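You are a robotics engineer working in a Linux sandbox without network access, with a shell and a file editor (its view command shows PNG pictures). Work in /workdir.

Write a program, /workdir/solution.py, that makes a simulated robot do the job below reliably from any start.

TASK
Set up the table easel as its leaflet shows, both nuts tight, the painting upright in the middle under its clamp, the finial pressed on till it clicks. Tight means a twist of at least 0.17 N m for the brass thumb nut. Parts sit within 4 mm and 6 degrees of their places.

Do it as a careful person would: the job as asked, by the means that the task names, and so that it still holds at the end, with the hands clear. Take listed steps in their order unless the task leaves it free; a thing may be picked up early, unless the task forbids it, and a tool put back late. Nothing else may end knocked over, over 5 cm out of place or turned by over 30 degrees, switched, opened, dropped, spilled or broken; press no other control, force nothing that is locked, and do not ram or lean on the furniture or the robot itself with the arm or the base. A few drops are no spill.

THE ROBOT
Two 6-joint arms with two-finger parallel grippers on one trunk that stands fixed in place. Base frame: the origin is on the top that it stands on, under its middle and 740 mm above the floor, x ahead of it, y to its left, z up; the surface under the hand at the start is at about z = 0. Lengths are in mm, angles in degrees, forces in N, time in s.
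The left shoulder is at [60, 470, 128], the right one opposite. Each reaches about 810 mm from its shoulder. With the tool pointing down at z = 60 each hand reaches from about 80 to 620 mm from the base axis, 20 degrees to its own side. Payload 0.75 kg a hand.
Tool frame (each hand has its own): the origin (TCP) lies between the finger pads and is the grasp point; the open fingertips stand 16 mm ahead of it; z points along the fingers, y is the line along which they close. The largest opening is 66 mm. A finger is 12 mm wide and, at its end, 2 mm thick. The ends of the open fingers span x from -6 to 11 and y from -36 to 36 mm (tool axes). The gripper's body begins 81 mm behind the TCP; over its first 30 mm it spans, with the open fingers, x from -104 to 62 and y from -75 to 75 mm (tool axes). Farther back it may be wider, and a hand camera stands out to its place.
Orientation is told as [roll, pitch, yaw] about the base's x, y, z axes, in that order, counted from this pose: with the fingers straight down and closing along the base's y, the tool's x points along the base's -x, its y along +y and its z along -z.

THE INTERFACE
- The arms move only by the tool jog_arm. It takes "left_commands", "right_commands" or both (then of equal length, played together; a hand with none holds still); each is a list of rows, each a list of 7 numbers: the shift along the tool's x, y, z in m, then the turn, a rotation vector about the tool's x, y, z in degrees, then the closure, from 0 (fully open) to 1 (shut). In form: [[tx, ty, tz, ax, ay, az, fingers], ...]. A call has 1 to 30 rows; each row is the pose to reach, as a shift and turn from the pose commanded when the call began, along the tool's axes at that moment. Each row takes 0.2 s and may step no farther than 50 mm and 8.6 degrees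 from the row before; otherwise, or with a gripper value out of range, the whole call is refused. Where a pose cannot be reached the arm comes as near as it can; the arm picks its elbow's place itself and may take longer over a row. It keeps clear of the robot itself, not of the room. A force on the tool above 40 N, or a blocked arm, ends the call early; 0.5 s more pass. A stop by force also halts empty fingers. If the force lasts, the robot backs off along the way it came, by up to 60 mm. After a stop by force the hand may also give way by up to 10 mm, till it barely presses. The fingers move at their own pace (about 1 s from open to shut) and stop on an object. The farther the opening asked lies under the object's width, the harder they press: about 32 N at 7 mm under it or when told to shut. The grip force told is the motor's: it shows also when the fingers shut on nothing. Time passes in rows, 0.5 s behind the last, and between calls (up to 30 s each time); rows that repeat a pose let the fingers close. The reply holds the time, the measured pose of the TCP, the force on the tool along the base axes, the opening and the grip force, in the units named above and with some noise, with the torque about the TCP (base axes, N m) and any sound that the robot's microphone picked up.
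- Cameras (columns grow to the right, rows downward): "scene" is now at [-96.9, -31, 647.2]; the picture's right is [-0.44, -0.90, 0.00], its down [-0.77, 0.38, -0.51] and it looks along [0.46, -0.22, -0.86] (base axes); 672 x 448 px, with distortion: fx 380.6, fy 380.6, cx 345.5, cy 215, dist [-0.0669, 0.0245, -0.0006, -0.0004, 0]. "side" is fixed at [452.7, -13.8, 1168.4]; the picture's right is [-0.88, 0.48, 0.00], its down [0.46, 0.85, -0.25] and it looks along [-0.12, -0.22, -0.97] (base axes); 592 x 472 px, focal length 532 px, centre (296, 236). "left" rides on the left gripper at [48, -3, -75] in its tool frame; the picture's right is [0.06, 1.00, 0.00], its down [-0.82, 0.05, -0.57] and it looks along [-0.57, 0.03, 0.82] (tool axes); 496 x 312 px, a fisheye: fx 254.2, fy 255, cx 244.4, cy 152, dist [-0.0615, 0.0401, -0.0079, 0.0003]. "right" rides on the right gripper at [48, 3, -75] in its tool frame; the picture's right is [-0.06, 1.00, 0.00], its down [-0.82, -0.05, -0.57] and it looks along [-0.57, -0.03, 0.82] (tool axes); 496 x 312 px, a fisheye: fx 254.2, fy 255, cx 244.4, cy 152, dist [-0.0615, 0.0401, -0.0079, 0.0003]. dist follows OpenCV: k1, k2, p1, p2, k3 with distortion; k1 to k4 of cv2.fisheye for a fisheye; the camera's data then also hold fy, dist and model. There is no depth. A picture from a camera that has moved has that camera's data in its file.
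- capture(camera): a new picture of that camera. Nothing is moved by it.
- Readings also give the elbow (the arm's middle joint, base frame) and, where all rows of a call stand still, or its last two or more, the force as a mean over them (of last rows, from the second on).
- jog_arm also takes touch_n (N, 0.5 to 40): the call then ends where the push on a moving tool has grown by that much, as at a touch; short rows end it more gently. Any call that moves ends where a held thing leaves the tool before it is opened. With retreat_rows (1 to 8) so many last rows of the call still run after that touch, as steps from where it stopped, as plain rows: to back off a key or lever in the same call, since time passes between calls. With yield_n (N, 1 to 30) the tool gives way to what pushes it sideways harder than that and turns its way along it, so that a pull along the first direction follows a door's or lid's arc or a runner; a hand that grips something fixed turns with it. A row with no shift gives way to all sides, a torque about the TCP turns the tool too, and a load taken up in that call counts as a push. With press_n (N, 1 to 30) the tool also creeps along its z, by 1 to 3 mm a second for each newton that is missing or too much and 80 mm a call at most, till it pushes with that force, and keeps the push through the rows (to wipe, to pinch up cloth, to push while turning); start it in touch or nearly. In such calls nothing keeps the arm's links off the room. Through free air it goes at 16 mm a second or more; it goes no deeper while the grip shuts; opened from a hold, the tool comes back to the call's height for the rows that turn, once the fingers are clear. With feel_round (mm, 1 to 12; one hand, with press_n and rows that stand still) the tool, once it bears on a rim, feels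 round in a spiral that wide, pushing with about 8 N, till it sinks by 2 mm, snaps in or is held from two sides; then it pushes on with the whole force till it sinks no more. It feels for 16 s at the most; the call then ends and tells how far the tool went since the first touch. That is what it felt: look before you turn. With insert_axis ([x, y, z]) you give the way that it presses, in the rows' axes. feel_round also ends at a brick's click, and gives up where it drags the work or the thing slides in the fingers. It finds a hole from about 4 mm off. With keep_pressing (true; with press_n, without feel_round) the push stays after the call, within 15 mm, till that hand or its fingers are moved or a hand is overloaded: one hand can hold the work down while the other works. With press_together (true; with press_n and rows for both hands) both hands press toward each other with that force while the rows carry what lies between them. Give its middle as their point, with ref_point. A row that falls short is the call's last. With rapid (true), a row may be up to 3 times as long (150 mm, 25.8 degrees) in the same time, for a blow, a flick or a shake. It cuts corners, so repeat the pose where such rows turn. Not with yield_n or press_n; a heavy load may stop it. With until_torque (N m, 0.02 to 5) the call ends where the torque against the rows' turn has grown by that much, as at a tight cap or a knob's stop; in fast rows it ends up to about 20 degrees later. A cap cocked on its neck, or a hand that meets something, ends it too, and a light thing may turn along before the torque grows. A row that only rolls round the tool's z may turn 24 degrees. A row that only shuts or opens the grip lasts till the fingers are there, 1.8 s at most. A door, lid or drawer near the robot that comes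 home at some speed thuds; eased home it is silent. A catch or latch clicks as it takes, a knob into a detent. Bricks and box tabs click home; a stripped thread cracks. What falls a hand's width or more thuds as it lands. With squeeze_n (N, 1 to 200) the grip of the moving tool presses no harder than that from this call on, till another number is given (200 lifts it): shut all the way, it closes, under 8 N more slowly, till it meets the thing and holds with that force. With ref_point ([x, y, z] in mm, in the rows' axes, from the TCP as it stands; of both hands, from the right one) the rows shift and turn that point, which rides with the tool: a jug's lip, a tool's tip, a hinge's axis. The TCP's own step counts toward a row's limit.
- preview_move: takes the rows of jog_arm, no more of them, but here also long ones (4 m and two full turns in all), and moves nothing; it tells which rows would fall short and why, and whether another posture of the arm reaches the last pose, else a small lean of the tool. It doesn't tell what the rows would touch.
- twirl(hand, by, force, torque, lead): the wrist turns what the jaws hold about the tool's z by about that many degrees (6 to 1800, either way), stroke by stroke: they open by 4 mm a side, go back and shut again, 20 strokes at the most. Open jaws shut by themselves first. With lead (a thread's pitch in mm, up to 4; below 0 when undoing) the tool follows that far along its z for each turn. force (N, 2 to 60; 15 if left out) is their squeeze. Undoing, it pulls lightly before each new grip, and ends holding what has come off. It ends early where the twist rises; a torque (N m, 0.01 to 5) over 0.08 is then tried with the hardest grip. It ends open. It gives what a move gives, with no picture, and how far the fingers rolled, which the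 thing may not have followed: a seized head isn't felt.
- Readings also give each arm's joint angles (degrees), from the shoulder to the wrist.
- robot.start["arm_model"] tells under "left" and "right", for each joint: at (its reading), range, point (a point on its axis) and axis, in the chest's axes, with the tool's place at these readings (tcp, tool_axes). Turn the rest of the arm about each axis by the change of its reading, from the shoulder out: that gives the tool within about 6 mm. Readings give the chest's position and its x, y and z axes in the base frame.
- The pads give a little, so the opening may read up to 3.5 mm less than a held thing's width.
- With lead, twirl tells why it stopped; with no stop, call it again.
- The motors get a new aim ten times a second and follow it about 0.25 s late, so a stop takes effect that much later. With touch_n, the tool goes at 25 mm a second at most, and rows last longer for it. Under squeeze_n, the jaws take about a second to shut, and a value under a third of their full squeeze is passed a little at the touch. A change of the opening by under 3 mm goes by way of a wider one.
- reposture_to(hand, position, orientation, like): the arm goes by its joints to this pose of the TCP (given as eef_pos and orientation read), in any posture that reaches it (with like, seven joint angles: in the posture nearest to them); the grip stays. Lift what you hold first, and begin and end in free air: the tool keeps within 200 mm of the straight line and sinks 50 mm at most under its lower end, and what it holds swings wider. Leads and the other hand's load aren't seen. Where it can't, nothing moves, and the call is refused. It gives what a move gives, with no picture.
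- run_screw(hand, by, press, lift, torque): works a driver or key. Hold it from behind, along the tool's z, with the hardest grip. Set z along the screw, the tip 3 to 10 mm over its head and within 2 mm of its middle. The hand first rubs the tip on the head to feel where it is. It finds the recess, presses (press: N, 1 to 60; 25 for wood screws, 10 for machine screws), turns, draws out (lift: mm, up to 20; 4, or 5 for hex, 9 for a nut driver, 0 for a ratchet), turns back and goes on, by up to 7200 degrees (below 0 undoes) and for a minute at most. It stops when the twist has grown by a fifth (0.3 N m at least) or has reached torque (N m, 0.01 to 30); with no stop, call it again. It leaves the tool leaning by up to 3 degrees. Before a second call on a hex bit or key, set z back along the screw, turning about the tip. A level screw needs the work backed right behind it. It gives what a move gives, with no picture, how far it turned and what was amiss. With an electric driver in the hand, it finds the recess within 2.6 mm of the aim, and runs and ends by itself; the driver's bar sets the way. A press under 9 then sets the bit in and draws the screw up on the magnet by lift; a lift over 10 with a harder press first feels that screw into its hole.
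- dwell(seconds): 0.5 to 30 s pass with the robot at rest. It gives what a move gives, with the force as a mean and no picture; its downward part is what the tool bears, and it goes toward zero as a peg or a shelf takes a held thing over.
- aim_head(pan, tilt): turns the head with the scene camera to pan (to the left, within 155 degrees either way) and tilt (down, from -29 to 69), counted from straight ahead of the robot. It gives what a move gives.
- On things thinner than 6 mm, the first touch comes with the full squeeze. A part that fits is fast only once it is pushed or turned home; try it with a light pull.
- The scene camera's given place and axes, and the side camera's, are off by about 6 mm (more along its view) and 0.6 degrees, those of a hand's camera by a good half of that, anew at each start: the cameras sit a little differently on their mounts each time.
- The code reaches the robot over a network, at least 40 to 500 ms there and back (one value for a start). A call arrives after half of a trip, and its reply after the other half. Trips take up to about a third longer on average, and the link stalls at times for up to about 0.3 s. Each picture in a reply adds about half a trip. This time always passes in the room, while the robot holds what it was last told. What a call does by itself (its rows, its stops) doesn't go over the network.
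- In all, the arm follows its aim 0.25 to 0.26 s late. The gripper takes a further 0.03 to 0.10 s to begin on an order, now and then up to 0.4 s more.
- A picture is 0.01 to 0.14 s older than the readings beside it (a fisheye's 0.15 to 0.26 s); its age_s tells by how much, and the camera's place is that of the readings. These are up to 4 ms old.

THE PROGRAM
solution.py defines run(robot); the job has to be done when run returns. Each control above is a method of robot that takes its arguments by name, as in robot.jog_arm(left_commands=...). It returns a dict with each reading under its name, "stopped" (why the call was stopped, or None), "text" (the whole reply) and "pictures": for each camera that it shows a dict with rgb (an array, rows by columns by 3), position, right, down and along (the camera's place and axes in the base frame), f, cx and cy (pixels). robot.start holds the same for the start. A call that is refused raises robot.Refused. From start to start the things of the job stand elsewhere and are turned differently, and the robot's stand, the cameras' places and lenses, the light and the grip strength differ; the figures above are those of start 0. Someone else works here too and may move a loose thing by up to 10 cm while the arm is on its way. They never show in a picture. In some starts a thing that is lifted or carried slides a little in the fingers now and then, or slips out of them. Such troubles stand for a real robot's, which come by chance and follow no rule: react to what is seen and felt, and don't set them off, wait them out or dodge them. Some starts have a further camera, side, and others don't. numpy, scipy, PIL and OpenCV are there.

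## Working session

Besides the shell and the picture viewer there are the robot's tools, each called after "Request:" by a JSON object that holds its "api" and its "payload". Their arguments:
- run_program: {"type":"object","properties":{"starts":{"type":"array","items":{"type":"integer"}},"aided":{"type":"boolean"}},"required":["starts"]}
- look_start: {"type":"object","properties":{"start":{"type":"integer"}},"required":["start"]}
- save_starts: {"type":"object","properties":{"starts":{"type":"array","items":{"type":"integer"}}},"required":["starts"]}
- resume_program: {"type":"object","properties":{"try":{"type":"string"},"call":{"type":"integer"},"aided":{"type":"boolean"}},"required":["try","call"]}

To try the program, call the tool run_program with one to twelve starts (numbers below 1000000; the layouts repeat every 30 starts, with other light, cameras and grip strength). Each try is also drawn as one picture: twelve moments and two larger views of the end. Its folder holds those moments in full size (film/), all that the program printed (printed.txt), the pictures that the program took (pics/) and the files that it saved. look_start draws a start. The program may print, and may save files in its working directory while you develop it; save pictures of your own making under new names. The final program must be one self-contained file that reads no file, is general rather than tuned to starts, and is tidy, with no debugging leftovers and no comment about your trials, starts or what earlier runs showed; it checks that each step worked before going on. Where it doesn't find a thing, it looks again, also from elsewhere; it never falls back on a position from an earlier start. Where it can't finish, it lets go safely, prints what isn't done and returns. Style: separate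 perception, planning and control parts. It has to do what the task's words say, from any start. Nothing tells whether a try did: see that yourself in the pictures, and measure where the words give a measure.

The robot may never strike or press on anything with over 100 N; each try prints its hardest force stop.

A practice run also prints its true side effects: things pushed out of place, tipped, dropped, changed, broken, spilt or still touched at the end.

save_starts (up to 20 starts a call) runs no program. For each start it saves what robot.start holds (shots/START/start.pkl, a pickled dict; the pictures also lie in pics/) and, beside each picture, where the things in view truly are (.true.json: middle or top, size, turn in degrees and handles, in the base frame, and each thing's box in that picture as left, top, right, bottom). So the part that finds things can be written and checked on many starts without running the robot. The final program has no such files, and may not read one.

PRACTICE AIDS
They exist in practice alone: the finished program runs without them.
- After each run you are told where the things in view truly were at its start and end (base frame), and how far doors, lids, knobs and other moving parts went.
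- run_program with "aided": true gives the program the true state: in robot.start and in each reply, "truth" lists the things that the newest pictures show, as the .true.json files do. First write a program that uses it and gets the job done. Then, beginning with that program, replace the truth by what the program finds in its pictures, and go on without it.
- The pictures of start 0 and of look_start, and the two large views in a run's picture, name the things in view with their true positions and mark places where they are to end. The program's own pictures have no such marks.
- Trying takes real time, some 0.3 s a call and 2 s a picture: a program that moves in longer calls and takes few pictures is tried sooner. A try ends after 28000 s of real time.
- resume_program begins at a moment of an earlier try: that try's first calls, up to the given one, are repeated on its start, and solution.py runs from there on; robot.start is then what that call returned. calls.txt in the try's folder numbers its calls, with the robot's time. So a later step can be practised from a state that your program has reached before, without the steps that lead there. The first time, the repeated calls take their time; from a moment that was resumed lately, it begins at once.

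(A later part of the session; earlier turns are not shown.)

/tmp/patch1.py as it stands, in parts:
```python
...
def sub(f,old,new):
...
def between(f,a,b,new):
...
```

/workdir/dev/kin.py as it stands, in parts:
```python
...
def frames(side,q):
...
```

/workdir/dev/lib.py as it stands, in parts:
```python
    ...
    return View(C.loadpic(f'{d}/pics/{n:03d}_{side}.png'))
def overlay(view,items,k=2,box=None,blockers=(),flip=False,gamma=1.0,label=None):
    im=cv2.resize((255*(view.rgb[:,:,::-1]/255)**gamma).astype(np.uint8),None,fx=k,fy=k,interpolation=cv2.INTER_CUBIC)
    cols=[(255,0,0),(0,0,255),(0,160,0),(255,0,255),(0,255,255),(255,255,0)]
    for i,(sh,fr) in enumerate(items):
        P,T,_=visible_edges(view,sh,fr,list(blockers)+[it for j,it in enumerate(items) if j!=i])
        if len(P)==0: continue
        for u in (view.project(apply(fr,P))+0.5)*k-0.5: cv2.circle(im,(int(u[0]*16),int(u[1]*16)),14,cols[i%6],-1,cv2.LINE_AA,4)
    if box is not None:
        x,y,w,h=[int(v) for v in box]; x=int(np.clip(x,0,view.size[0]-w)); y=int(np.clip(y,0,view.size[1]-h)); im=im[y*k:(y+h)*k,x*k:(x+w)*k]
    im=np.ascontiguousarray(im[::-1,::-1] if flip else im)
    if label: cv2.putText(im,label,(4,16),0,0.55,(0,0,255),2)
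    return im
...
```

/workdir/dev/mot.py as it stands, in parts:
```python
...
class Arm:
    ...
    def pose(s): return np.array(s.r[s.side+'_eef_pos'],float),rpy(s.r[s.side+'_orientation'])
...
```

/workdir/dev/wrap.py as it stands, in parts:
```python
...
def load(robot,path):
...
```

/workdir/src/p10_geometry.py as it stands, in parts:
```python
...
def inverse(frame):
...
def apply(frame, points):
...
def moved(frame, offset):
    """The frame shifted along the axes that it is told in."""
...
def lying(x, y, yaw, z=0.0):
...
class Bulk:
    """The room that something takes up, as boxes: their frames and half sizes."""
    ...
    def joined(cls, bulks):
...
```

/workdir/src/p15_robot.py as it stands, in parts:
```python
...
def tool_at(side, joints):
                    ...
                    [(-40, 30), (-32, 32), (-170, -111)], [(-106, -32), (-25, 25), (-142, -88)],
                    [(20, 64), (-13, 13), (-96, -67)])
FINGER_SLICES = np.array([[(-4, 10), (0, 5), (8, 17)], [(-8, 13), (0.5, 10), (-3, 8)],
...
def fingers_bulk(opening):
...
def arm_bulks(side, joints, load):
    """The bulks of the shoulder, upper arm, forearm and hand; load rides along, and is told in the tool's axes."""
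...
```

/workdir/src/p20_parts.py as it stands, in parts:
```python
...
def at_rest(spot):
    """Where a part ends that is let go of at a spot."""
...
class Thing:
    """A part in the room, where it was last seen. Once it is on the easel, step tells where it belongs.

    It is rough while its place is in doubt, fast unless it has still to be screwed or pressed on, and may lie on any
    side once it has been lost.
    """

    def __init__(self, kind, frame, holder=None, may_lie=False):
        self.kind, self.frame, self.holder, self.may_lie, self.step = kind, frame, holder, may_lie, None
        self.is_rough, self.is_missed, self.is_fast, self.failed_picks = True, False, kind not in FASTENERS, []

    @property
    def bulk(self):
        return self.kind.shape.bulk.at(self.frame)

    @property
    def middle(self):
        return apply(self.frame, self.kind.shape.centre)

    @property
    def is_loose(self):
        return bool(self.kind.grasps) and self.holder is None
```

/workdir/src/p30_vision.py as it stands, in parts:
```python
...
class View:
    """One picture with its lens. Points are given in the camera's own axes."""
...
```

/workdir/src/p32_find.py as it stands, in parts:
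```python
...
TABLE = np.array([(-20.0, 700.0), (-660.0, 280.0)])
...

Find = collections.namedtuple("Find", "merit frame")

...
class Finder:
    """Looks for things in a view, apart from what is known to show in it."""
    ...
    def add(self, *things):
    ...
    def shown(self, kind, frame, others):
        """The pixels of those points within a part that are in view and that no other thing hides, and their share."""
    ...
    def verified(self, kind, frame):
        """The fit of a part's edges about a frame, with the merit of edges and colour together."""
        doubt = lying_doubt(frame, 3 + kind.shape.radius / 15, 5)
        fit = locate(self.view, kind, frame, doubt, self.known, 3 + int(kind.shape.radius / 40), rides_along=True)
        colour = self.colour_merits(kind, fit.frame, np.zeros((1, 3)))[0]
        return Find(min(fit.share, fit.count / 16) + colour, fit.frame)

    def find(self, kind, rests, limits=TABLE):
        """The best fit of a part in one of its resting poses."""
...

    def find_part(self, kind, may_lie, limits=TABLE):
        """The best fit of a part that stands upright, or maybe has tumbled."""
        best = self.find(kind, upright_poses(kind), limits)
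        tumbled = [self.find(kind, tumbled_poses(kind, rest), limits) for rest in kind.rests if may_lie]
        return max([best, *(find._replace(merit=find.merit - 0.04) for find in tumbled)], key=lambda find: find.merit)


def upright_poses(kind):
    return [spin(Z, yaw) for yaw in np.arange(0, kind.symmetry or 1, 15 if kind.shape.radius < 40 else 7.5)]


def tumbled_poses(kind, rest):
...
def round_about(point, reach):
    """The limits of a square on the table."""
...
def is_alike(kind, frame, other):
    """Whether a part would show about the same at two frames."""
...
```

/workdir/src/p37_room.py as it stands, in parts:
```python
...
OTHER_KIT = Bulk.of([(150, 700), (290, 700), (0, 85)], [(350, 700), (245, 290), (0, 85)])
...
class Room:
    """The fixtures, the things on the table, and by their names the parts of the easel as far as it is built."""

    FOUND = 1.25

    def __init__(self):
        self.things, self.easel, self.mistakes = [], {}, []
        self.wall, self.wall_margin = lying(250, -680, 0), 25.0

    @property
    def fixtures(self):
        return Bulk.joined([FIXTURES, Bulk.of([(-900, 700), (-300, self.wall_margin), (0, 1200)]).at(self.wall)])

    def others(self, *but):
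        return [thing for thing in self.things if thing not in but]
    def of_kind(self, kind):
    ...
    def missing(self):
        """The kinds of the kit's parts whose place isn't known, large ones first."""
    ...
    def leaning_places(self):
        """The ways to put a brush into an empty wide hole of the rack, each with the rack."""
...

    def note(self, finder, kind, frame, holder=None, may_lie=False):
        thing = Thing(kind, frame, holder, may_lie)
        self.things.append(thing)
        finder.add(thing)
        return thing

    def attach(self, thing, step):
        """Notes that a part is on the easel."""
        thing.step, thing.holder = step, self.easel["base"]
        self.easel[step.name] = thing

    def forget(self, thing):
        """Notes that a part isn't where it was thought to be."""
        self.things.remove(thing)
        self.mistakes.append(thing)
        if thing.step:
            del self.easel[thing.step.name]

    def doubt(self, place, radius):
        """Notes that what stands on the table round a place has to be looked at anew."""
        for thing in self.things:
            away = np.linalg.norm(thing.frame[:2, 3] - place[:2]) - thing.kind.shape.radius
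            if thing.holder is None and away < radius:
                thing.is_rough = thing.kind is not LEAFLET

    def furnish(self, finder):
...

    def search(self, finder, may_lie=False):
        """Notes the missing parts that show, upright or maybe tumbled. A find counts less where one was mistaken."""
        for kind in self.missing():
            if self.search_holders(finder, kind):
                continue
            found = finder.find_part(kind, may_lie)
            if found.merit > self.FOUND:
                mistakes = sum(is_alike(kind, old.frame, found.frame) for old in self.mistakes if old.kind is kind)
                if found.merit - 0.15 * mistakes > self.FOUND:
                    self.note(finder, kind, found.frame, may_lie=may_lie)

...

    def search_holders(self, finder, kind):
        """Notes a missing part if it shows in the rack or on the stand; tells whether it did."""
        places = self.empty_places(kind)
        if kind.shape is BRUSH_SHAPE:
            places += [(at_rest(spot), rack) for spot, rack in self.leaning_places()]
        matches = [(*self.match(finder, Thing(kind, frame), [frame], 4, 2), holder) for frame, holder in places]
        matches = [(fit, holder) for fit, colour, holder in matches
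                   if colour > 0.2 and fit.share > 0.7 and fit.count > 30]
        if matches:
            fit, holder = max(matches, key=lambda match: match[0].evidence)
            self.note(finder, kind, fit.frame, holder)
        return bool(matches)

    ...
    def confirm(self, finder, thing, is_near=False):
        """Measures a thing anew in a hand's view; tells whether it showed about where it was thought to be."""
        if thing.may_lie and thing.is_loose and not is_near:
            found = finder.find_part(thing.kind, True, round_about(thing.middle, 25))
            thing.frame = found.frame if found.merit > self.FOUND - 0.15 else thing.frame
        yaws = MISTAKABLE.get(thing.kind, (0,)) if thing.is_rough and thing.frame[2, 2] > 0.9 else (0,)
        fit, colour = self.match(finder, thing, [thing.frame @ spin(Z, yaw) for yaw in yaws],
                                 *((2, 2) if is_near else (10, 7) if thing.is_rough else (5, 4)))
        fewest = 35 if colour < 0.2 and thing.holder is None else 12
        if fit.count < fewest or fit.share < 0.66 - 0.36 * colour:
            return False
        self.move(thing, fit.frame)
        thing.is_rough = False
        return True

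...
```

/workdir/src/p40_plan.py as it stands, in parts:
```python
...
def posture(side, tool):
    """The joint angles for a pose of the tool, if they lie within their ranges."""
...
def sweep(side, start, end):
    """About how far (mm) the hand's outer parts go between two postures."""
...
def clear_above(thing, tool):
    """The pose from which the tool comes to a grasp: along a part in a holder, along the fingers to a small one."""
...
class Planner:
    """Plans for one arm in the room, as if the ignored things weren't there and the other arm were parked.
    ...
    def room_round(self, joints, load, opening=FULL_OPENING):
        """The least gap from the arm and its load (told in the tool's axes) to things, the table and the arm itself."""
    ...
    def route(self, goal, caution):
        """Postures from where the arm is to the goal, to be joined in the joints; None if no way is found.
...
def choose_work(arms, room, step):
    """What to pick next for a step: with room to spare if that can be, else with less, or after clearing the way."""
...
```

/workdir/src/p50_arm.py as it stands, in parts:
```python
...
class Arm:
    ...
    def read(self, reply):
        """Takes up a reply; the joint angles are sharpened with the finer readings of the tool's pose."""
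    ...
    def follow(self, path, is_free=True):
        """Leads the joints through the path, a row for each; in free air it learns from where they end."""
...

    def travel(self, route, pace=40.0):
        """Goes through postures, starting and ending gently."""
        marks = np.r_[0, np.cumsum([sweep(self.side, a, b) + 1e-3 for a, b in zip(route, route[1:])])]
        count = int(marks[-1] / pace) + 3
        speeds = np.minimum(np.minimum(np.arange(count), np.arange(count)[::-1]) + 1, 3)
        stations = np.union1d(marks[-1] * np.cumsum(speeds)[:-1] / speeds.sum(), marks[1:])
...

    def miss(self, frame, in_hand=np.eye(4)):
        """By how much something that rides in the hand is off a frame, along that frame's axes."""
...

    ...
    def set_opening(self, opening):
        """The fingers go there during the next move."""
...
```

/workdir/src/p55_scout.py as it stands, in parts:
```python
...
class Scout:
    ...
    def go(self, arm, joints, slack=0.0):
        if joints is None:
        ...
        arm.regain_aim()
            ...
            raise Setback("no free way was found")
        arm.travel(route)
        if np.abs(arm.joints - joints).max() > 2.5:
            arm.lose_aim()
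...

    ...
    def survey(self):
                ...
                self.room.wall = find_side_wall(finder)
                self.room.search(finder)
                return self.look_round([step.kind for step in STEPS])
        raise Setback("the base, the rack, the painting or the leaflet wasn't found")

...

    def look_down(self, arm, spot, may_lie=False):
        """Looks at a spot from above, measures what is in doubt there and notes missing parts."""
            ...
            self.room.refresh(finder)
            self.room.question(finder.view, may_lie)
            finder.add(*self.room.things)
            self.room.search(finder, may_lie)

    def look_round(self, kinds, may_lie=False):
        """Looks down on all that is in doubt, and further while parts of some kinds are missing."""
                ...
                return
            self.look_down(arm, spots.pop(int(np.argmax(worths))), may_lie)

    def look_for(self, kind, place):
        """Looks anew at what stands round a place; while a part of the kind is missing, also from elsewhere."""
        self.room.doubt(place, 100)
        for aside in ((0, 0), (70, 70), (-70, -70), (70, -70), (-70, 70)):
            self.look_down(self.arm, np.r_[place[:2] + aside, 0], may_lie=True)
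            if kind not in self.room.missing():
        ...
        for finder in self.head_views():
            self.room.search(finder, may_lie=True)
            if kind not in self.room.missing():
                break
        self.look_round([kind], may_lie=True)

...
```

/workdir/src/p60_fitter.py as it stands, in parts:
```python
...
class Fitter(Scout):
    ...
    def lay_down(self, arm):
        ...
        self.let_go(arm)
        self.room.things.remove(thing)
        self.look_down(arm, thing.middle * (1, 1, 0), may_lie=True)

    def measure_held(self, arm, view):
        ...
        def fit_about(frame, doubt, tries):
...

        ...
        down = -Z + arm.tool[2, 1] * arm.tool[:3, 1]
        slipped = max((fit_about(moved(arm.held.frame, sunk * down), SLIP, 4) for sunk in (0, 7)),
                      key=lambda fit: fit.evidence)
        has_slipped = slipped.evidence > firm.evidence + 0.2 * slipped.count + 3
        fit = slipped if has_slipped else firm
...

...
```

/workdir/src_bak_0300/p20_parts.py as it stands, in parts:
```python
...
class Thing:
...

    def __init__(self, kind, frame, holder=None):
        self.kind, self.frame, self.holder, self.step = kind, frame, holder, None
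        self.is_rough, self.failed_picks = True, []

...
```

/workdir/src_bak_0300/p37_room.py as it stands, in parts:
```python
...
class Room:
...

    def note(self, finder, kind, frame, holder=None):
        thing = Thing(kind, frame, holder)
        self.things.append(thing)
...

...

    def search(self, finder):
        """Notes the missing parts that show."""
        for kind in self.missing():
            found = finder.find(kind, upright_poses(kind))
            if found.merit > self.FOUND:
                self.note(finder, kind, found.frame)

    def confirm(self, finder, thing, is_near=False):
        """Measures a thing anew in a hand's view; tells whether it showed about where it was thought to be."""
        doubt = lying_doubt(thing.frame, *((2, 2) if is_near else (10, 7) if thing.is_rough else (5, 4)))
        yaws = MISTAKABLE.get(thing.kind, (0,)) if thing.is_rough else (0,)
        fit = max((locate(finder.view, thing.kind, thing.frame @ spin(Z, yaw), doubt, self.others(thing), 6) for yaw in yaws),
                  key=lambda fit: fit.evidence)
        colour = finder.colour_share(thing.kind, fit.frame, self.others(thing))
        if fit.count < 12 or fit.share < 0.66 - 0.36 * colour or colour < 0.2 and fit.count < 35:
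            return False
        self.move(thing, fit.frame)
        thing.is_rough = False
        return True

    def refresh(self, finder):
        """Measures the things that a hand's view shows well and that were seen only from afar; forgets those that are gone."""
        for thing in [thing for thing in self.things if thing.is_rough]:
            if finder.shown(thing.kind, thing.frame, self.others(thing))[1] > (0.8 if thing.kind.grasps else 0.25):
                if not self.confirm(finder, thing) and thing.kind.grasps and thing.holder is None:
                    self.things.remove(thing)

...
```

```bash
cd /workdir; awk '/STEP 13/{f=1} /STEP 14/{f=0} f' runs/050_start326/log.txt | cut -c1-150 | head -16; echo; awk '/STEP 11/{f=1} /STEP 12/{f=0} f' runs/050_start311/log.txt | cut -c1-150 | head -24; for s in 187 204 311 319 326 343; do echo $s $(awk '/STEP 9/{f=1} /STEP 10/{f=0} f' runs/050_start$s/log.txt | grep SEATED | cut -d']' -f2); done
```

```text
[643 1401s] STEP 13 red brush
[643 1401s]  work red brush [ 418. -401.    7.] right cost 2.8 tilt 0 w 7.4 open 25.4 
[645 1410s]    fit red brush 0.47/14 [-1.8 -1.3  0.7  8.1 -2.6  2.4]
[645 1410s]   confirm red brush False colour 0.00 [ 418. -401.] 33
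[645 1410s] SETBACK the red brush isn't where it was seen
[647 1414s]    fit base 0.71/225 [ 0.1  0.6 -0.2  0.   0.1 -0. ]
[647 1414s]   confirm base True colour 1.00 [ 334. -225.] -85
[647 1414s]    fit rack 1.00/149 [ 0.9  0.4  0.  -0.  -0.1 -0. ]
[647 1414s]   confirm rack True colour 0.92 [ 371. -402.] -94
[647 1414s]  work red brush [ 418. -402.    7.] right cost 2.55 tilt 14 w 7.4 open 25.4 
[649 1424s]    fit red brush 0.91/58 [ 0.9 -1.1 -0.3  0.8 -7.3 -0. ]
[649 1424s]   confirm red brush True colour 0.54 [ 420. -403.] 33
[649 1424s]  work red brush [ 420. -403.    7.] right cost 1.67 tilt 14 w 7.4 open 25.4 
[651 1428s]    fit red brush 0.70/57 [ 3.   2.1 -1.6  1.2 -1.5 -0.4]
[651 1428s]   confirm red brush True colour 0.00 [ 421. -399.] 32
[655 1435s]  picked 6.6 q [ -7.  -1. 126.  30.  51. -32.]

[563 1272s] STEP 11 finial
[563 1272s]  work finial [ 333. -485.   -0.] right cost 2.51 tilt 15 w 22 open 40.0 
[565 1279s]    fit finial 0.83/29 [ 0.2 -3.  -0.2 -0.   0.   0. ]
[565 1279s]   confirm finial True colour 1.00 [ 333. -488.] 0
[565 1279s]  work finial [ 333. -488.   -0.] right cost 1.93 tilt 15 w 22 open 40.0 
[567 1284s]    fit finial 0.00/0 [ 0. -0.  0.  0. -0. -0.]
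[567 1284s]   confirm finial False colour 0.00 [ 333. -488.] 0
[567 1284s] SETBACK the finial isn't where it was seen
[569 1288s]    fit rack 0.92/121 [-0.   0.8  0.3 -0.   0.   0.2]
[569 1288s]   confirm rack True colour 0.94 [ 336. -408.] -87
[569 1288s]    fit dipper 0.78/115 [ 0.9 -0.5  0.1 -0.  -0.  -0. ]
[569 1288s]   confirm dipper True colour 0.94 [ 422. -533.] 0
[569 1288s]    fit dipper 0.78/114 [-0. -0.  0. -0. -0. -0.]
[569 1288s]   find finial 1.77 [ 279. -511.    0.] 0 up [0. 0. 1.]
[569 1288s]   find finial 1.58 [ 273. -516.   11.] 120 up [ 0.  1. -0.]
[569 1288s]  work finial [ 279. -511.    0.] right cost 2.25 tilt 15 w 22 open 40.0 
[571 1297s]   find finial 1.7 [ 280. -512.   -0.] 0 up [0. 0. 1.]
[571 1297s]   find finial 1.59 [ 275. -521.   11.] 152 up [ 0.  1. -0.]
[571 1297s]    fit finial 0.79/27 [-0.   0.  -0.1  0.  -0.   0. ]
[571 1297s]   confirm finial True colour 1.00 [ 280. -512.] 0
[571 1297s]  work finial [ 280. -512.   -0.] right cost 1.99 tilt 15 w 22 open 40.0 
[573 1302s]    fit finial 1.00/41 [-0.  -0.3 -0.1 -0.  -0.  -0. ]
[573 1302s]   confirm finial True colour 1.00 [ 280. -512.] 0
[578 1311s]  picked 21.0 q [-13.   2. 133.   3.  60.   8.]
187 SEATED -3.25 1.35 -0.68 SEATED -2.57 0.59 0.01 SEATED 0.43 1.56 -0.9 SEATED 1.3 0.64 -0.23
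204 SEATED -1.92 1.36 0.62 SEATED -1.83 1.57 -0.23 SEATED -0.35 2.56 0.1 SEATED 0.19 1.12 -0.61
311 SEATED -2.25 2.29 -1.39 SEATED -1.19 0.99 -0.15 SEATED 0.56 2.37 -1.18 SEATED 1.52 1.09 -0.12
319 SEATED 0.93 2.75 -0.14 SEATED 0.98 2.62 -0.7
326 SEATED -3.38 2.18 -0.97 SEATED -2.5 0.77 0.1 SEATED 0.64 2.38 -0.77 SEATED 1.11 1.21 0.25
343 SEATED -1.84 2.4 -1.08 SEATED -1.53 1.99 -0.52
```

```bash
cd /workdir; cat > solution.py <<'EOF'
import sys; sys.path.insert(0,'/workdir/dev')
from lib import *
def run(robot):
    s=robot.start
    print(s['right_eef_pos'],s['right_orientation'],s['right_joint angles'],s['right_force'],s['right_wrist_torque'],s['right_opening'])
    robot.aim_head(pan=-55,tilt=50); robot.capture(camera='scene'); robot.capture(camera='right')
    try: robot.capture(camera='side')
    except Exception as e: print(e)
EOF
ls runs/050_start319 | grep -v dbg_ | tr '\n' ' '
```

```text
calls.txt ck_0.pkl ck_1.pkl ck_2.pkl ck_3.pkl ck_4.pkl ck_5.pkl ck_6.pkl ck_7.pkl film.png jogs.pkl log.txt looks.pkl printed.txt solution.py 
```

Request:
{"api": "resume_program", "payload": {"try": "050_start319", "call": 363}}

```text
start 319: the program ran to its end; ended at 796 s after 4 calls; force stops 0; side effects: none; picture: runs/051_start319/film.png
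truly, at the start (base frame, mm): easel base middle [317.0, -223.0, 28.0], turned -95.0 degrees; easel post middle [348.0, -405.0, 84.0], turned -84.0 degrees; square collar middle [464.0, -84.0, 11.0], turned -93.0 degrees; easel post middle [403.0, -399.0, 84.0], turned -84.0 degrees; square collar middle [369.0, 13.0, 11.0], turned -94.0 degrees; canvas ledge middle [194.0, 27.0, 8.0], turned -94.0 degrees; head rail middle [318.0, -13.0, 7.0], turned -86.0 degrees; easel mast middle [457.0, -393.0, 106.0], turned -84.0 degrees; tulip painting middle [496.0, 48.0, 83.0], turned -67.0 degrees; canvas clamp middle [380.0, 97.0, 10.0], turned -102.0 degrees; water dipper middle [462.0, -491.0, 19.0], turned -64.0 degrees; short round brush middle [254.0, -415.0, 70.0], turned -84.0 degrees; short round brush middle [298.0, -410.0, 70.0], turned -84.0 degrees; brass thumb nut middle [135.0, -360.0, 7.0], turned -14.0 degrees; brass thumb nut middle [176.0, -445.0, 7.0], turned 4.0 degrees; wooden finial middle [252.0, -532.0, 11.0], turned 6.0 degrees
truly, at the end (base frame, mm): easel base middle [317.0, -223.0, 28.0], turned -95.0 degrees; easel post middle [354.0, -176.0, 105.0], turned -5.0 degrees; square collar middle [337.0, -275.0, 63.0], turned -96.0 degrees; easel post middle [345.0, -276.0, 105.0], turned -95.0 degrees; square collar middle [346.0, -175.0, 63.0], turned -96.0 degrees; canvas ledge middle [334.0, -224.0, 83.0], turned -95.0 degrees; head rail middle [361.0, -227.0, 162.0], turned -95.0 degrees; easel mast middle [457.0, -393.0, 106.0], turned -84.0 degrees; tulip painting middle [496.0, 48.0, 83.0], turned -67.0 degrees; canvas clamp middle [380.0, 97.0, 10.0], turned -102.0 degrees; water dipper middle [462.0, -491.0, 19.0], turned -64.0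 degrees; short round brush middle [385.0, -421.0, 60.0], turned -122.0 degrees; short round brush middle [298.0, -410.0, 70.0], turned -84.0 degrees; brass thumb nut middle [368.0, -178.0, 176.0], turned 177.0 degrees; brass thumb nut middle [176.0, -445.0, 7.0], turned 4.0 degrees; wooden finial middle [252.0, -532.0, 11.0], turned 6.0 degrees
[192.9, -444.9, 40.2] [0.5, 27.5, 2.3] [6.8, -7.8, 0.0, 143.8, 2.7, 71.4, 3.1] [0.2, 0.6, 1.4] [0.03, 0.11, -0.01] 41.8
```

```bash
cd /workdir; ls runs/051_start319/pics; cat > /tmp/a.py <<'EOF'
import sys; sys.path.insert(0,'/workdir/dev')
from lib import *
import wrap as W, pickle
class R: start={}
job=W.load(R,'/workdir/runs/050_start319/ck_7.pkl'); arm=job.arms['right']
J=pickle.load(open('/workdir/runs/050_start319/jogs.pkl','rb'))
print(arm.offsets)
def show(n,q,op=41.5):
    sh,up,fo,ha=arm_bulks('right',q,fingers_bulk(op)); ped=PEDESTAL_BULK.at(pose(SHOULDER['right']))
    print(n,q.round(1),tool_at('right',q)[:3,3].round(),'hand-sh %.0f hand-up %.0f hand-ped %.0f fore-up %.0f'%(ha.gap(sh),ha.gap(up),ha.gap(ped),fo.gap(up)),{t.kind.name:round(Bulk.joined([fo,ha]).gap(t.bulk)) for t in job.room.things if Bulk.joined([fo,ha]).gap(t.bulk)<25})
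for j in J:
    if 360<=j['n']<=376: show(j['n'],j['reading']+j['offsets']); print('      F',j['F'],'aim',j['aim'][:3,3].round())
q=np.delete([6.8, -7.8, 0.0, 143.8, 2.7, 71.4, 3.1],2)+arm.offsets; show('stop',q)
EOF
python3 /tmp/a.py; python3 - <<'EOF'
import cv2,glob,numpy as np
fs=sorted(glob.glob('/workdir/runs/051_start319/pics/*.png')); print(fs)
ims=[cv2.imread(f) for f in fs[-3:]]
h=max(i.shape[0] for i in ims)
cv2.imwrite('/workdir/v/a.png',np.hstack([np.pad(i,((0,h-i.shape[0]),(0,0),(0,0))) for i in ims]))
EOF
```

```text
412_scene.json
412_scene.png
413_right.json
413_right.png
414_side.json
414_side.png
[-0.07   0.019 -0.198  0.485  0.469  1.73 ]
361 [  5.9 -10.3 136.1   3.   82.1   5.1] [ 213. -444.   82.] hand-sh 60 hand-up 60 hand-ped 60 fore-up -55 {'red brush': -9, 'blue brush': 7}
      F [-0.2   0.    0.8  -0.03  0.07 -0.01] aim [ 214. -445.   81.]
365 [  5.2 -20.  117.9   2.1 107.1   5.3] [ 225. -448.  208.] hand-sh 60 hand-up 60 hand-ped 60 fore-up -53 {}
      F [-0.2  -0.1  -2.1   0.02 -0.12 -0.04] aim [ 226. -449.  213.]
367 [ -1.1 -13.4 138.9   6.9  83.5  11.3] [ 197. -449.   86.] hand-sh 60 hand-up 60 hand-ped 46 fore-up -54 {'red brush': -15, 'blue brush': 22}
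      F [ 1.2  -0.5   1.9  -0.02  0.08  0.08] aim [ 197. -451.   84.]
369 [ -1.1  -6.3 142.5   7.   72.5   9.8] [ 199. -449.   42.] hand-sh 60 hand-up 60 hand-ped 29 fore-up -54 {'rack': 13, 'red brush': -25, 'blue brush': 7, 'nut': 16}
      F [-0.9   0.1   0.2  -0.01 -0.08 -0.03] aim [ 201. -451.   41.]
372 [ -0.8  -3.7 145.7   7.7  67.7   9.5] [ 187. -447.   22.] hand-sh 60 hand-up 60 hand-ped 7 fore-up -53 {'rack': 5, 'red brush': -20, 'blue brush': 12, 'nut': 7}
      F [ 0.9   0.    0.9  -0.04  0.11  0.  ] aim [ 187. -448.   22.]
373 [ -0.6  -3.8 146.1   7.7  67.2   9.6] [ 186. -447.   21.] hand-sh 60 hand-up 60 hand-ped 6 fore-up -53 {'rack': 6, 'red brush': -18, 'blue brush': 11, 'nut': 6}
      F [ 0.7  -1.2   1.5   0.    0.11  0.09] aim [ 188. -448.   21.]
374 [ -0.5  -3.7 146.2   7.7  67.    9.5] [ 186. -446.   21.] hand-sh 60 hand-up 60 hand-ped 6 fore-up -53 {'rack': 6, 'red brush': -18, 'blue brush': 11, 'nut': 6}
      F [ 0.8  -0.3   7.6  -0.03 -0.02  0.03] aim [ 188. -448.   21.]
375 [ -0.9  -3.9 145.4   7.4  68.8   9.6] [ 187. -448.   25.] hand-sh 60 hand-up 60 hand-ped 8 fore-up -53 {'rack': 7, 'red brush': -22, 'blue brush': 12, 'nut': 5}
      F [ 1.5  -0.7  -2.8   0.02 -0.05 -0.02] aim [ 194. -450.   29.]
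376 [ -1.6  -5.  143.3   6.9  71.9   9.5] [ 193. -451.   36.] hand-sh 60 hand-up 60 hand-ped 21 fore-up -54 {'rack': 14, 'red brush': -22, 'blue brush': 10, 'nut': 8}
      F [-0.4  -0.5  -2.7   0.01 -0.04  0.02] aim [ 201. -452.   42.]
stop [  6.7  -7.8 143.6   3.2  71.9   4.8] [ 193. -444.   42.] hand-sh 60 hand-up 60 hand-ped 28 fore-up -54 {'rack': 21, 'red brush': -19, 'blue brush': 4, 'nut': 11}
['/workdir/runs/051_start319/pics/412_scene.png', '/workdir/runs/051_start319/pics/413_right.png', '/workdir/runs/051_start319/pics/414_side.png']
```

View /workdir/v/a.png

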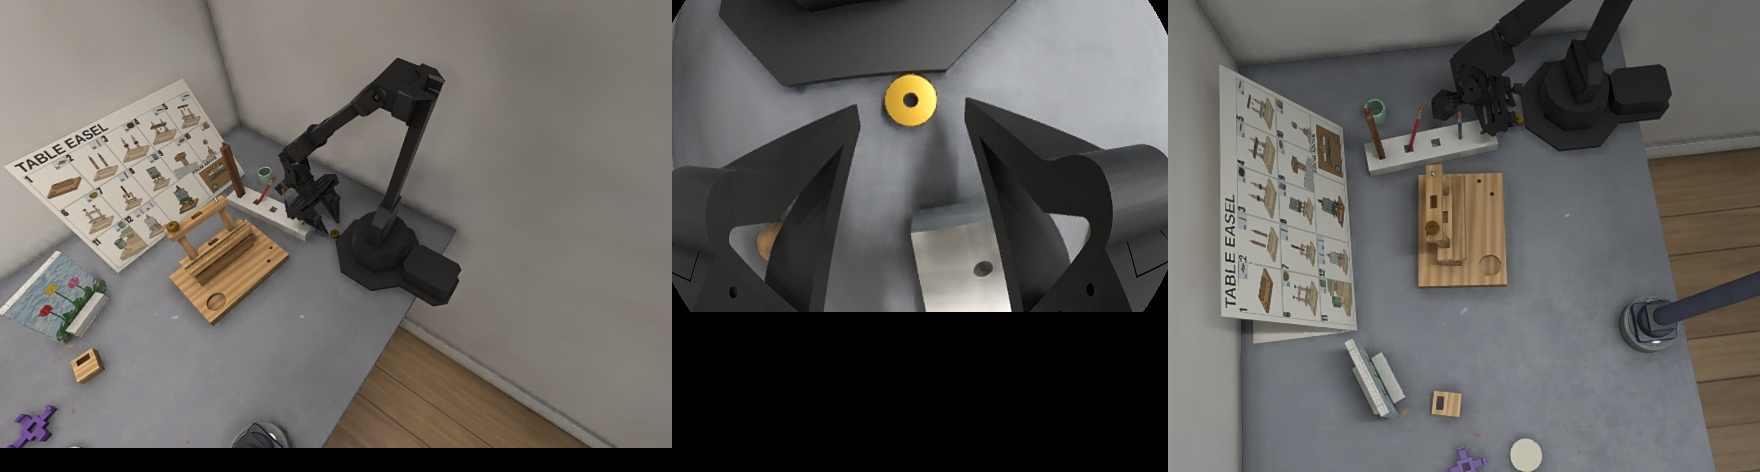

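```bash
cd /workdir; cat >> /tmp/a.py <<'EOF'
print('---')
b=job.room.of_kind(BLUE_BRUSH)[0]; print('brush',b.frame[:3,3],'base',job.easel['base'].frame[:3,3])
for n,qq in [('stop',q)]+[(j['n'],j['reading']+j['offsets']) for j in J if j['n'] in (361,369,372)]:
    T=tool_at('right',qq); print(n,'tip in tool',apply(inverse(T)@b.frame,(0,0,128)).round(),'truth',apply(inverse(T),(298,-410,134)).round(),[round(Bulk(HAND_BULK.frames[i:i+1],HAND_BULK.halves[i:i+1]).at(T).gap(b.bulk)) for i in range(5)])
EOF
python3 /tmp/a.py | sed -n '/---/,$p'; python3 - <<'EOF'
import cv2,numpy as np
a=cv2.imread('/workdir/runs/051_start319/pics/412_scene.png')[110:260,230:380]; b=cv2.imread('/workdir/runs/051_start319/pics/414_side.png')[20:170,220:370]
f=lambda i:cv2.resize((255*(i/255)**.55).astype(np.uint8),None,fx=4,fy=4,interpolation=cv2.INTER_CUBIC)
cv2.imwrite('/workdir/v/b.png',np.hstack([f(a),f(b)]))
EOF
```

```text
---
brush [ 297.952 -408.982    6.127] base [ 315.573 -220.833    0.165]
stop tip in tool [ -50.   34. -131.] truth [ -50.   33. -131.] [21, 30, 7, 5, 60]
361 tip in tool [-50.  35. -85.] truth [-50.  34. -85.] [15, 25, 27, 7, 60]
369 tip in tool [ -29.   64. -122.] truth [ -29.   63. -122.] [14, 7, 27, 34, 60]
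372 tip in tool [ -27.   65. -145.] truth [ -28.   64. -145.] [16, 17, 28, 35, 60]
```

View /workdir/v/b.png

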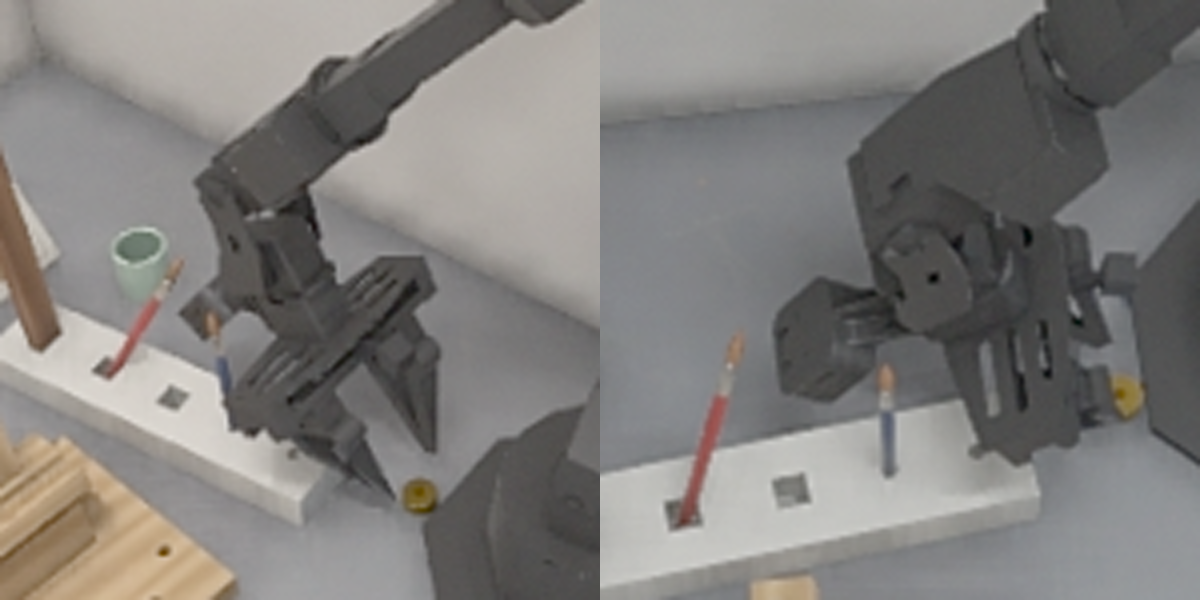

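```bash
cd /workdir; cat >> /tmp/a.py <<'EOF'
print('+++')
room=job.room; red=room.of_kind(RED_BRUSH)[0]
sp=min((s for s,_ in room.leaning_places()),key=lambda s:np.linalg.norm(apply(at_rest(s),(0,0,64))-(385,-421,60))); red.frame=at_rest(sp)
nut=[t for t in room.of_kind(NUT) if t.step is None][0]; nut.frame=lying(175.8,-444,0)
j=[j for j in J if j['n']==361][0]; arm.reading=j['reading']; arm.opening=41.5; arm.set_opening(41.5); arm.trim=j['trim']
p=choose_work(job.arms,room,STEPS[7]); print(p.cost)
goal=posture('right',clear_above(nut,p.tool)); pl=Planner(arm,room)
for c in (1,.35):
    r=pl.route(goal,c); print('caution',c)
    for qq in r or []: print('  ',qq.round(1),tool_at('right',qq)[:3,3].round(),round(pl.room_round(qq,arm.load,41.5),1))
print([round(pl.room_round(arm.joints+s*(goal-arm.joints),arm.load,41.5),1) for s in np.linspace(0,1,9)])
r=pl.route(goal,1)
for a,bb in zip(r,r[1:]):
    for s in np.linspace(0,1,9):
        qq=a+s*(bb-a); print(round(pl.room_round(qq,arm.load,41.5),1),apply(inverse(tool_at('right',qq))@b.frame,(0,0,128)).round(),end=' | ')
    print()
EOF
python3 /tmp/a.py | sed -n '/+++/,$p'
```

```text
+++
5.685604449351245
caution 1
   [  5.9 -10.3 136.1   3.   82.1   5.1] [ 213. -444.   82.] 6.9
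   [  1.  -21.1 130.8   5.2  85.    3.9] [ 239. -449.  136.] 31.6
   [  6.6  -7.8 143.5   3.2  72.1   4.8] [ 192. -444.   42.] 4.2
caution 0.35
   [  5.9 -10.3 136.1   3.   82.1   5.1] [ 213. -444.   82.] 6.9
   [  6.6  -7.8 143.5   3.2  72.1   4.8] [ 192. -444.   42.] 4.2
[np.float64(6.9), np.float64(6.0), np.float64(5.9), np.float64(5.9), np.float64(5.9), np.float64(5.9), np.float64(5.7), np.float64(4.0), np.float64(4.2)]
6.9 [-50.  35. -85.] | 10.8 [-51.  37. -76.] | 14.1 [-52.  38. -67.] | 20.8 [-53.  39. -58.] | 24.1 [-54.  41. -48.] | 24.5 [-54.  42. -39.] | 24.7 [-55.  43. -29.] | 25.5 [-55.  43. -19.] | 31.6 [-55.  44. -10.] | 
31.6 [-55.  44. -10.] | 23.9 [-54.  44. -25.] | 23.2 [-53.  43. -41.] | 22.6 [-52.  42. -56.] | 14.5 [-52.  41. -71.] | 10.9 [-51.  40. -86.] | 9.0 [ -51.   38. -101.] | 7.4 [ -50.   37. -116.] | 4.2 [ -50.   35. -131.] | 
```

```bash
cd /workdir; cat > /tmp/p2.py <<'EOF'
exec(open('/tmp/patch1.py').read())
sub('p15_robot.py','[(20, 64), (-13, 13), (-96, -67)])','[(-58, -32), (-34, 34), (-142, -88)], [(20, 64), (-13, 13), (-96, -67)])')
# pace
between('p50_arm.py','    def travel(','    def miss(','''    def travel(self, route, room_round=lambda joints: np.inf):
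        """Goes through postures, starting and ending gently, and slowly where there is little room round the arm."""
        marks = np.r_[0, np.cumsum([sweep(self.side, a, b) + 1e-3 for a, b in zip(route, route[1:])])]

        def posture_at(station):
            return np.array([np.interp(station, marks, joint) for joint in np.transpose(route)])

        station, path = 0.0, []
        while station < marks[-1]:
            gap = min(room_round(posture_at(station + ahead)) for ahead in (0, 25))
            pace = min(np.clip(2 * gap, 8, 40), 13 + station, 7 + (marks[-1] - station) / 2.2, marks[-1] / 2 + 0.1)
            station = min(station + pace, marks[marks > station][0])
            path.append(posture_at(station))
        self.follow(path)

''')
sub('p55_scout.py','        arm.travel(route)\n','        arm.travel(route, functools.partial(planner.room_round, load=arm.load, opening=arm.widest_opening))\n')
# slips
sub('p60_fitter.py','''        slipped = max((fit_about(moved(arm.held.frame, sunk * down), SLIP, 4) for sunk in (0, 7)),
                      key=lambda fit: fit.evidence)
''','''        fits = []
        for sunk in (0, 7, 14, 21):
            if sunk < 10 or max(fit.share for fit in (firm, *fits)) < 0.55:
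                fits.append(fit_about(moved(arm.held.frame, sunk * down), SLIP, 4))
        slipped = max(fits, key=lambda fit: fit.evidence)
''')
# tumbling
sub('p20_parts.py','''    It is rough while its place is in doubt, fast unless it has still to be screwed or pressed on, and may lie on any
    side once it has been lost.
''','''    It is rough while its place is in doubt, and fast unless it has still to be screwed or pressed on.
''')
sub('p20_parts.py','''holder=None, may_lie=False):
        self.kind, self.frame, self.holder, self.may_lie, self.step = kind, frame, holder, may_lie, None''','''holder=None):
        self.kind, self.frame, self.holder, self.step = kind, frame, holder, None''')
f='p32_find.py'
sub(f,'Find = collections.namedtuple("Find", "merit frame")','Find = collections.namedtuple("Find", "merit frame edges", defaults=(0,))')
sub(f,'+ colour, fit.frame)','+ colour, fit.frame, fit.count)')
between(f,'    def find_part(','def upright_poses','''    def find_part(self, kind, handicap, limits=TABLE):
        """The best fit of a part that stands upright; given a handicap, also of a tumbled one that is better by that.
        Of poses that look alike, the one that accounts for more edges is favoured."""
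        upright = self.find(kind, upright_poses(kind), limits)
        finds = [upright, *(self.find(kind, tumbled_poses(kind, rest), limits) for rest in kind.rests if handicap)]
        most = max(find.edges for find in finds) + 1
        return max(finds, key=lambda find: find.merit + 0.5 * find.edges / most - (0 if find is upright else handicap))


''')
f='p37_room.py'
sub(f,'''    """The fixtures, the things on the table, and by their names the parts of the easel as far as it is built."""

    FOUND = 1.25
''','''    """The fixtures, the things on the table, and by their names the parts of the easel as far as it is built."""

    FOUND = 1.25
    # The handicaps of tumbled poses: for a part that has only gone from its place, and for one that has fallen.
    MISLAID, FALLEN = 0.25, 0.04
''')
sub(f,'self.things, self.easel, self.mistakes = [], {}, []','self.things, self.easel, self.mistakes, self.handicaps = [], {}, [], {}')
sub(f,'''    def note(self, finder, kind, frame, holder=None, may_lie=False):
        thing = Thing(kind, frame, holder, may_lie)''','''    def note(self, finder, kind, frame, holder=None):
        thing = Thing(kind, frame, holder)''')
sub(f,'''        self.easel[step.name] = thing
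''','''        self.easel[step.name] = thing
        self.handicaps.pop(thing.kind, None)
''')
between(f,'    def forget(','    def doubt(','''    def forget(self, thing):
        """Notes that a part isn't where it was thought to be."""
        self.things.remove(thing)
        self.mistakes.append(thing)
        if thing.step:
            del self.easel[thing.step.name]
            self.handicaps[thing.kind] = self.FALLEN

    def lose(self, thing):
        """Notes that a part has left the fingers, and may lie on any side."""
        self.things.remove(thing)
        self.handicaps[thing.kind] = self.FALLEN

''')
between(f,'    def search(self','    def search_holders','''    def search(self, finder):
        """Notes the missing parts that show. A find counts less where one was mistaken before."""
        for kind in self.missing():
            if self.search_holders(finder, kind):
                continue
            found = finder.find_part(kind, self.handicaps.get(kind))
            if found.merit > self.FOUND:
                mistakes = sum(is_alike(kind, old.frame, found.frame) for old in self.mistakes if old.kind is kind)
                if found.merit - 0.15 * mistakes > self.FOUND:
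                    self.note(finder, kind, found.frame)

    def question(self, view):
        """Notes a loose thing anew if it looks more like a missing part than like the one that it was taken for."""
        for thing in [thing for thing in self.things if thing.is_loose]:
            kinds = [kind for kind in dict.fromkeys(self.missing()) if kind is not thing.kind]
            finder = Finder(view, OTHER_KIT) if kinds else None
            if finder and finder.shown(thing.kind, thing.frame, self.others(thing))[1] > 0.8:
                finder.add(*self.others(thing))
                limits = round_about(thing.middle, 15)
                finds = [(finder.find_part(kind, self.handicaps.get(kind), limits), kind) for kind in kinds]
                found, kind = max(finds, key=lambda pair: pair[0].merit)
                if found.merit > max(self.FOUND, finder.verified(thing.kind, thing.frame).merit + 0.1):
                    self.forget(thing)
                    self.note(finder, kind, found.frame)

''')
sub(f,'''        if thing.may_lie and thing.is_loose and not is_near:
            found = finder.find_part(thing.kind, True, round_about(thing.middle, 25))''','''        if thing.kind in self.handicaps and thing.is_loose and not is_near:
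            found = finder.find_part(thing.kind, self.handicaps[thing.kind], round_about(thing.middle, 25))''')
f='p55_scout.py'
sub(f,'def look_down(self, arm, spot, may_lie=False)','def look_down(self, arm, spot)')
sub(f,'question(finder.view, may_lie)','question(finder.view)')
sub(f,'self.room.search(finder, may_lie)\n','self.room.search(finder)\n')
sub(f,'def look_round(self, kinds, may_lie=False)','def look_round(self, kinds)')
sub(f,'spots.pop(int(np.argmax(worths))), may_lie)','spots.pop(int(np.argmax(worths))))')
sub(f,'        self.room.doubt(place, 100)\n','        self.room.doubt(place, 100)\n        self.room.handicaps.setdefault(kind, Room.MISLAID)\n')
sub(f,'aside, 0], may_lie=True)','aside, 0])')
sub(f,'search(finder, may_lie=True)','search(finder)')
sub(f,'look_round([kind], may_lie=True)','look_round([kind])')
sub('p60_fitter.py','''        self.room.things.remove(thing)
        self.look_down(arm, thing.middle * (1, 1, 0), may_lie=True)''','''        self.room.lose(thing)
        self.look_down(arm, thing.middle * (1, 1, 0))''')
sub('p70_job.py','self.room.things.remove(thing)','self.room.lose(thing)')
EOF
python3 /tmp/p2.py; grep -n may_lie src/*.py; awk 'length>120{print FILENAME":"FNR}' src/p*.py; ls runs/*/looks.pkl | wc -l; ls runs/048_start187 | grep -v dbg_ | tr '\n' ' '; grep -l "left the" runs/*/log.txt; (timeout 500 python3 dev/t_plan.py 1 5 6 19 26 7 11 > /tmp/tp1.txt 2>&1 & NOISE=1 timeout 500 python3 dev/t_plan.py 1 5 6 19 26 13 4 > /tmp/tp2.txt 2>&1; wait); cat /tmp/tp1.txt /tmp/tp2.txt
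```

```text
47
calls.txt ck_0.pkl ck_1.pkl ck_2.pkl ck_3.pkl ck_4.pkl ck_5.pkl ck_6.pkl ck_7.pkl film.png jogs.pkl log.txt looks.pkl printed.txt solution.py runs/035_start104/log.txt
runs/048_start187/log.txt
runs/050_start187/log.txt
1 red(R):10.6/0 9s
5  9s
6  5s
19 red(R):10.3/0 pai(L)(R):9.0/-12 15s
26 red(R):10.0/0 pai:4.5/-20 11s
7 pai:4.0/-20 5s
11 pai:4.8/-28 5s
1 red(R):10.6/0 12s
5 nut(narrow):6.6/30 10s
6  8s
19 red(R):10.3/0 pai(L)(R):9.0/-12 14s
26 red(R):10.0/0 pai:4.5/-20 11s
13 col(narrow):10.0/28 5s
4 pai:4.5/-28 6s
```

```bash
cd /workdir; cat > dev/t_upright.py <<'EOF'
import sys,glob,time; sys.path.insert(0,'/workdir/dev')
from lib import *
import lib as L
res=collections.defaultdict(list); t0=time.time()
for f in sys.argv[1:]:
    looks=pickle.load(open(f'/workdir/runs/{f}/looks.pkl','rb')); seen=collections.Counter()
    for lk in looks:
        if not lk['blockers']: continue
        v=View(lk['pic'],lk['pose'],lk['doubt'],[(FINGERS[i],b) for i,b in lk['blockers']])
        things=[Thing(getattr(L,k),fr) for k,fr,r in lk['things']]
        for th,(_,_,rough) in zip(things,lk['things']):
            if th.kind not in (NUT,FINIAL,DIPPER,COLLAR,CLAMP,LEDGE) or th.frame[2,3]>5 or rough or seen[th.kind]>3: continue
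            F=Finder(v); others=[t for t in things if t is not th]
            d=np.linalg.norm(v.pose[:3,3]-th.middle)
            if d>260 or F.shown(th.kind,th.frame,others)[1]<.8: continue
            seen[th.kind]+=1; lim=round_about(th.middle,25)
            fs=[F.find(th.kind,upright_poses(th.kind),lim)]+[F.find(th.kind,tumbled_poses(th.kind,r),lim) for r in th.kind.rests]
            most=max(x.edges for x in fs)+1; sc=[x.merit+.5*x.edges/most for x in fs]
            res[th.kind.name].append((round(sc[0]-max(sc[1:]),2),round(fs[0].merit-max(x.merit for x in fs[1:]),2),f[-3:],lk['n']))
    if time.time()-t0>400: break
for k,v in res.items(): print(k,len(v),'median %.2f (old %.2f)'%tuple(np.median([x[:2] for x in v],0)),[(float(a),float(b),c,d) for a,b,c,d in sorted(v)[:4]])
EOF
(timeout 560 python3 dev/t_upright.py 048_start187 050_start311 050_start319 048_start185 048_start199 048_start205 > /tmp/u1.txt 2>&1 & timeout 560 python3 dev/t_upright.py 050_start204 050_start326 050_start343 048_start181 048_start186 048_start208 > /tmp/u2.txt 2>&1; wait); cat /tmp/u1.txt /tmp/u2.txt; grep -n "left the\|find nut" runs/048_start187/log.txt | cut -c1-140 | tail -8
```

```text
collar 24 median 0.62 (old 0.38) [(-1.37, -0.88, '319', 24), (-1.37, -0.88, '319', 24), (-1.37, -0.88, '319', 24), (-1.37, -0.88, '319', 24)]
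clamp 21 median 0.12 (old 0.14) [(-0.12, -0.05, '185', 121), (-0.01, 0.05, '185', 83), (0.0, 0.05, '185', 85), (-0.0, 0.06, '319', 603)]
ledge 12 median 0.27 (old 0.01) [(0.17, -0.07, '199', 157), (0.21, -0.03, '187', 150), (0.22, -0.04, '205', 147), (0.23, -0.03, '319', 149)]
dipper 17 median 0.46 (old 0.16) [(0.05, -0.13, '187', 303), (0.26, 0.03, '311', 571), (0.36, 0.13, '311', 567), (0.38, 0.1, '199', 614)]
finial 22 median 0.33 (old 0.24) [(-0.04, 0.01, '199', 341), (-0.02, 0.08, '199', 591), (0.0, 0.0, '311', 567), (0.0, 0.08, '319', 630)]
nut 24 median 0.38 (old 0.32) [(-0.94, -0.45, '185', 223), (0.22, 0.21, '311', 218), (0.28, 0.26, '185', 225), (0.28, 0.31, '319', 241)]
collar 24 median 0.62 (old 0.36) [(-1.09, -0.61, '343', 112), (-0.82, -0.36, '343', 114), (0.38, 0.07, '326', 123), (0.42, 0.27, '186', 83)]
clamp 23 median 0.12 (old 0.15) [(-0.01, 0.04, '181', 123), (-0.0, 0.05, '181', 121), (0.0, 0.09, '326', 540), (0.01, 0.05, '186', 556)]
ledge 12 median 0.23 (old -0.03) [(0.18, -0.07, '326', 161), (0.19, -0.08, '343', 147), (0.2, -0.06, '343', 145), (0.21, -0.03, '208', 162)]
nut 24 median 0.39 (old 0.33) [(0.0, 0.0, '208', 235), (0.13, 0.13, '343', 247), (0.17, 0.16, '208', 241), (0.22, 0.21, '343', 245)]
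finial 19 median 0.29 (old 0.24) [(-0.05, -0.14, '204', 300), (0.0, 0.0, '204', 216), (0.06, 0.12, '181', 570), (0.07, 0.08, '343', 558)]
dipper 16 median 0.43 (old 0.15) [(0.16, -0.11, '343', 583), (0.24, -0.03, '208', 598), (0.24, 0.05, '186', 586), (0.25, -0.0, '343', 585)]
633:[591 1092s]   find nut 0.98 [ 385. -287.    0.] 0 up [-0.  0.  1.]
634:[591 1092s]   find nut 1.06 [ 379. -283.   12.] -45 up [-0.  1. -0.]
635:[593 1096s]   find nut 1.0 [ 377. -291.   -0.] 0 up [ 0. -0.  1.]
636:[593 1096s]   find nut 1.27 [ 379. -294.   12.] 150 up [0. 1. 0.]
639:[595 1103s]   find nut 0.87 [ 385. -228.    0.] 0 up [ 0. -0.  1.]
640:[595 1103s]   find nut 1.26 [ 367. -233.   12.] -90 up [-0.  1.  0.]
648:[597 1114s]   find nut 1.1 [ 363. -266.   -0.] 0 up [-0.  0.  1.]
649:[597 1114s]   find nut 1.26 [ 367. -278.   12.] 1 up [ 0.  1. -0.]
```

```bash
cd /workdir; grep -n -A14 "left the" runs/048_start187/log.txt | cut -c1-170 | head -26; grep -n "STEP [67]" runs/048_start187/log.txt; cat dev/mkm.sh
```

```text
397:[312 583s]    reply jog_arm stopped in row 9 (right hand): the held thing left the tool; the commanded pose is now the measured one
398:[312 583s] SETBACK stopped in row 9 (right hand): the held thing left the tool; the commanded pose is now the measured one
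399-[316 590s]    fit fingers 0.94/80 [ 0.   6.1 -0.   0.  -0.  -1.2]
400-[316 590s]    fit rack 0.65/93 [-0.8  0.   0.2 -0.   0.   0.2]
401-[316 590s]   confirm rack True colour 0.95 [ 294. -406.] -90
402-[316 590s]    fit mast 0.94/153 [ 0.4  0.3 -0.1 -0.1  0.2 -2. ]
403-[316 590s]   confirm mast True colour 0.91 [ 394. -405.] -92
404-[316 590s]    fit finial 0.57/23 [ 0.  2. -0.  0.  0.  0.]
405-[316 590s]   confirm finial True colour 0.97 [ 251. -508.] 0
406-[316 590s]    fit nut 0.78/51 [ 0.5  0.2 -0.1  0.  -0.   0. ]
407-[316 590s]   confirm nut True colour 0.96 [ 184. -511.] 0
408-[316 590s]   find nut 1.63 [ 238. -462.   -0.] 0 up [0. 0. 1.]
409-[316 590s]   find nut 1.46 [ 240. -451.   12.] -1 up [0. 1. 0.]
410-[316 590s]  work nut [ 184. -511.   -0.] right cost 3.05 tilt 28 w 23.5 open 41.5 
411-[318 598s]    fit nut 0.79/61 [ 0.6 -0.3 -0.3  0.  -0.   0. ]
412-[318 598s]   confirm nut True colour 1.00 [ 185. -512.] 0
389:[300 550s] STEP 6 left nut
554:[495 880s] STEP 7 right nut
#!/bin/bash
# mkm.sh FROM TO RUN... : dev solution resuming from the checkpoint whose arm reading matches robot.start
F=$1; T=$2; shift 2
cat > /workdir/solution.py <<EOT
import sys; sys.path.insert(0,'/workdir/dev')
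import wrap as W
from lib import *
def run(robot):
    W.install(); job=W.load_matching(robot,"$*".split()); W.steps(job,job.next,job.next+$T-$F)
EOT
for r in "$@"; do echo $r $(grep "checkpoint $F\$" /workdir/runs/$r/log.txt); done
```

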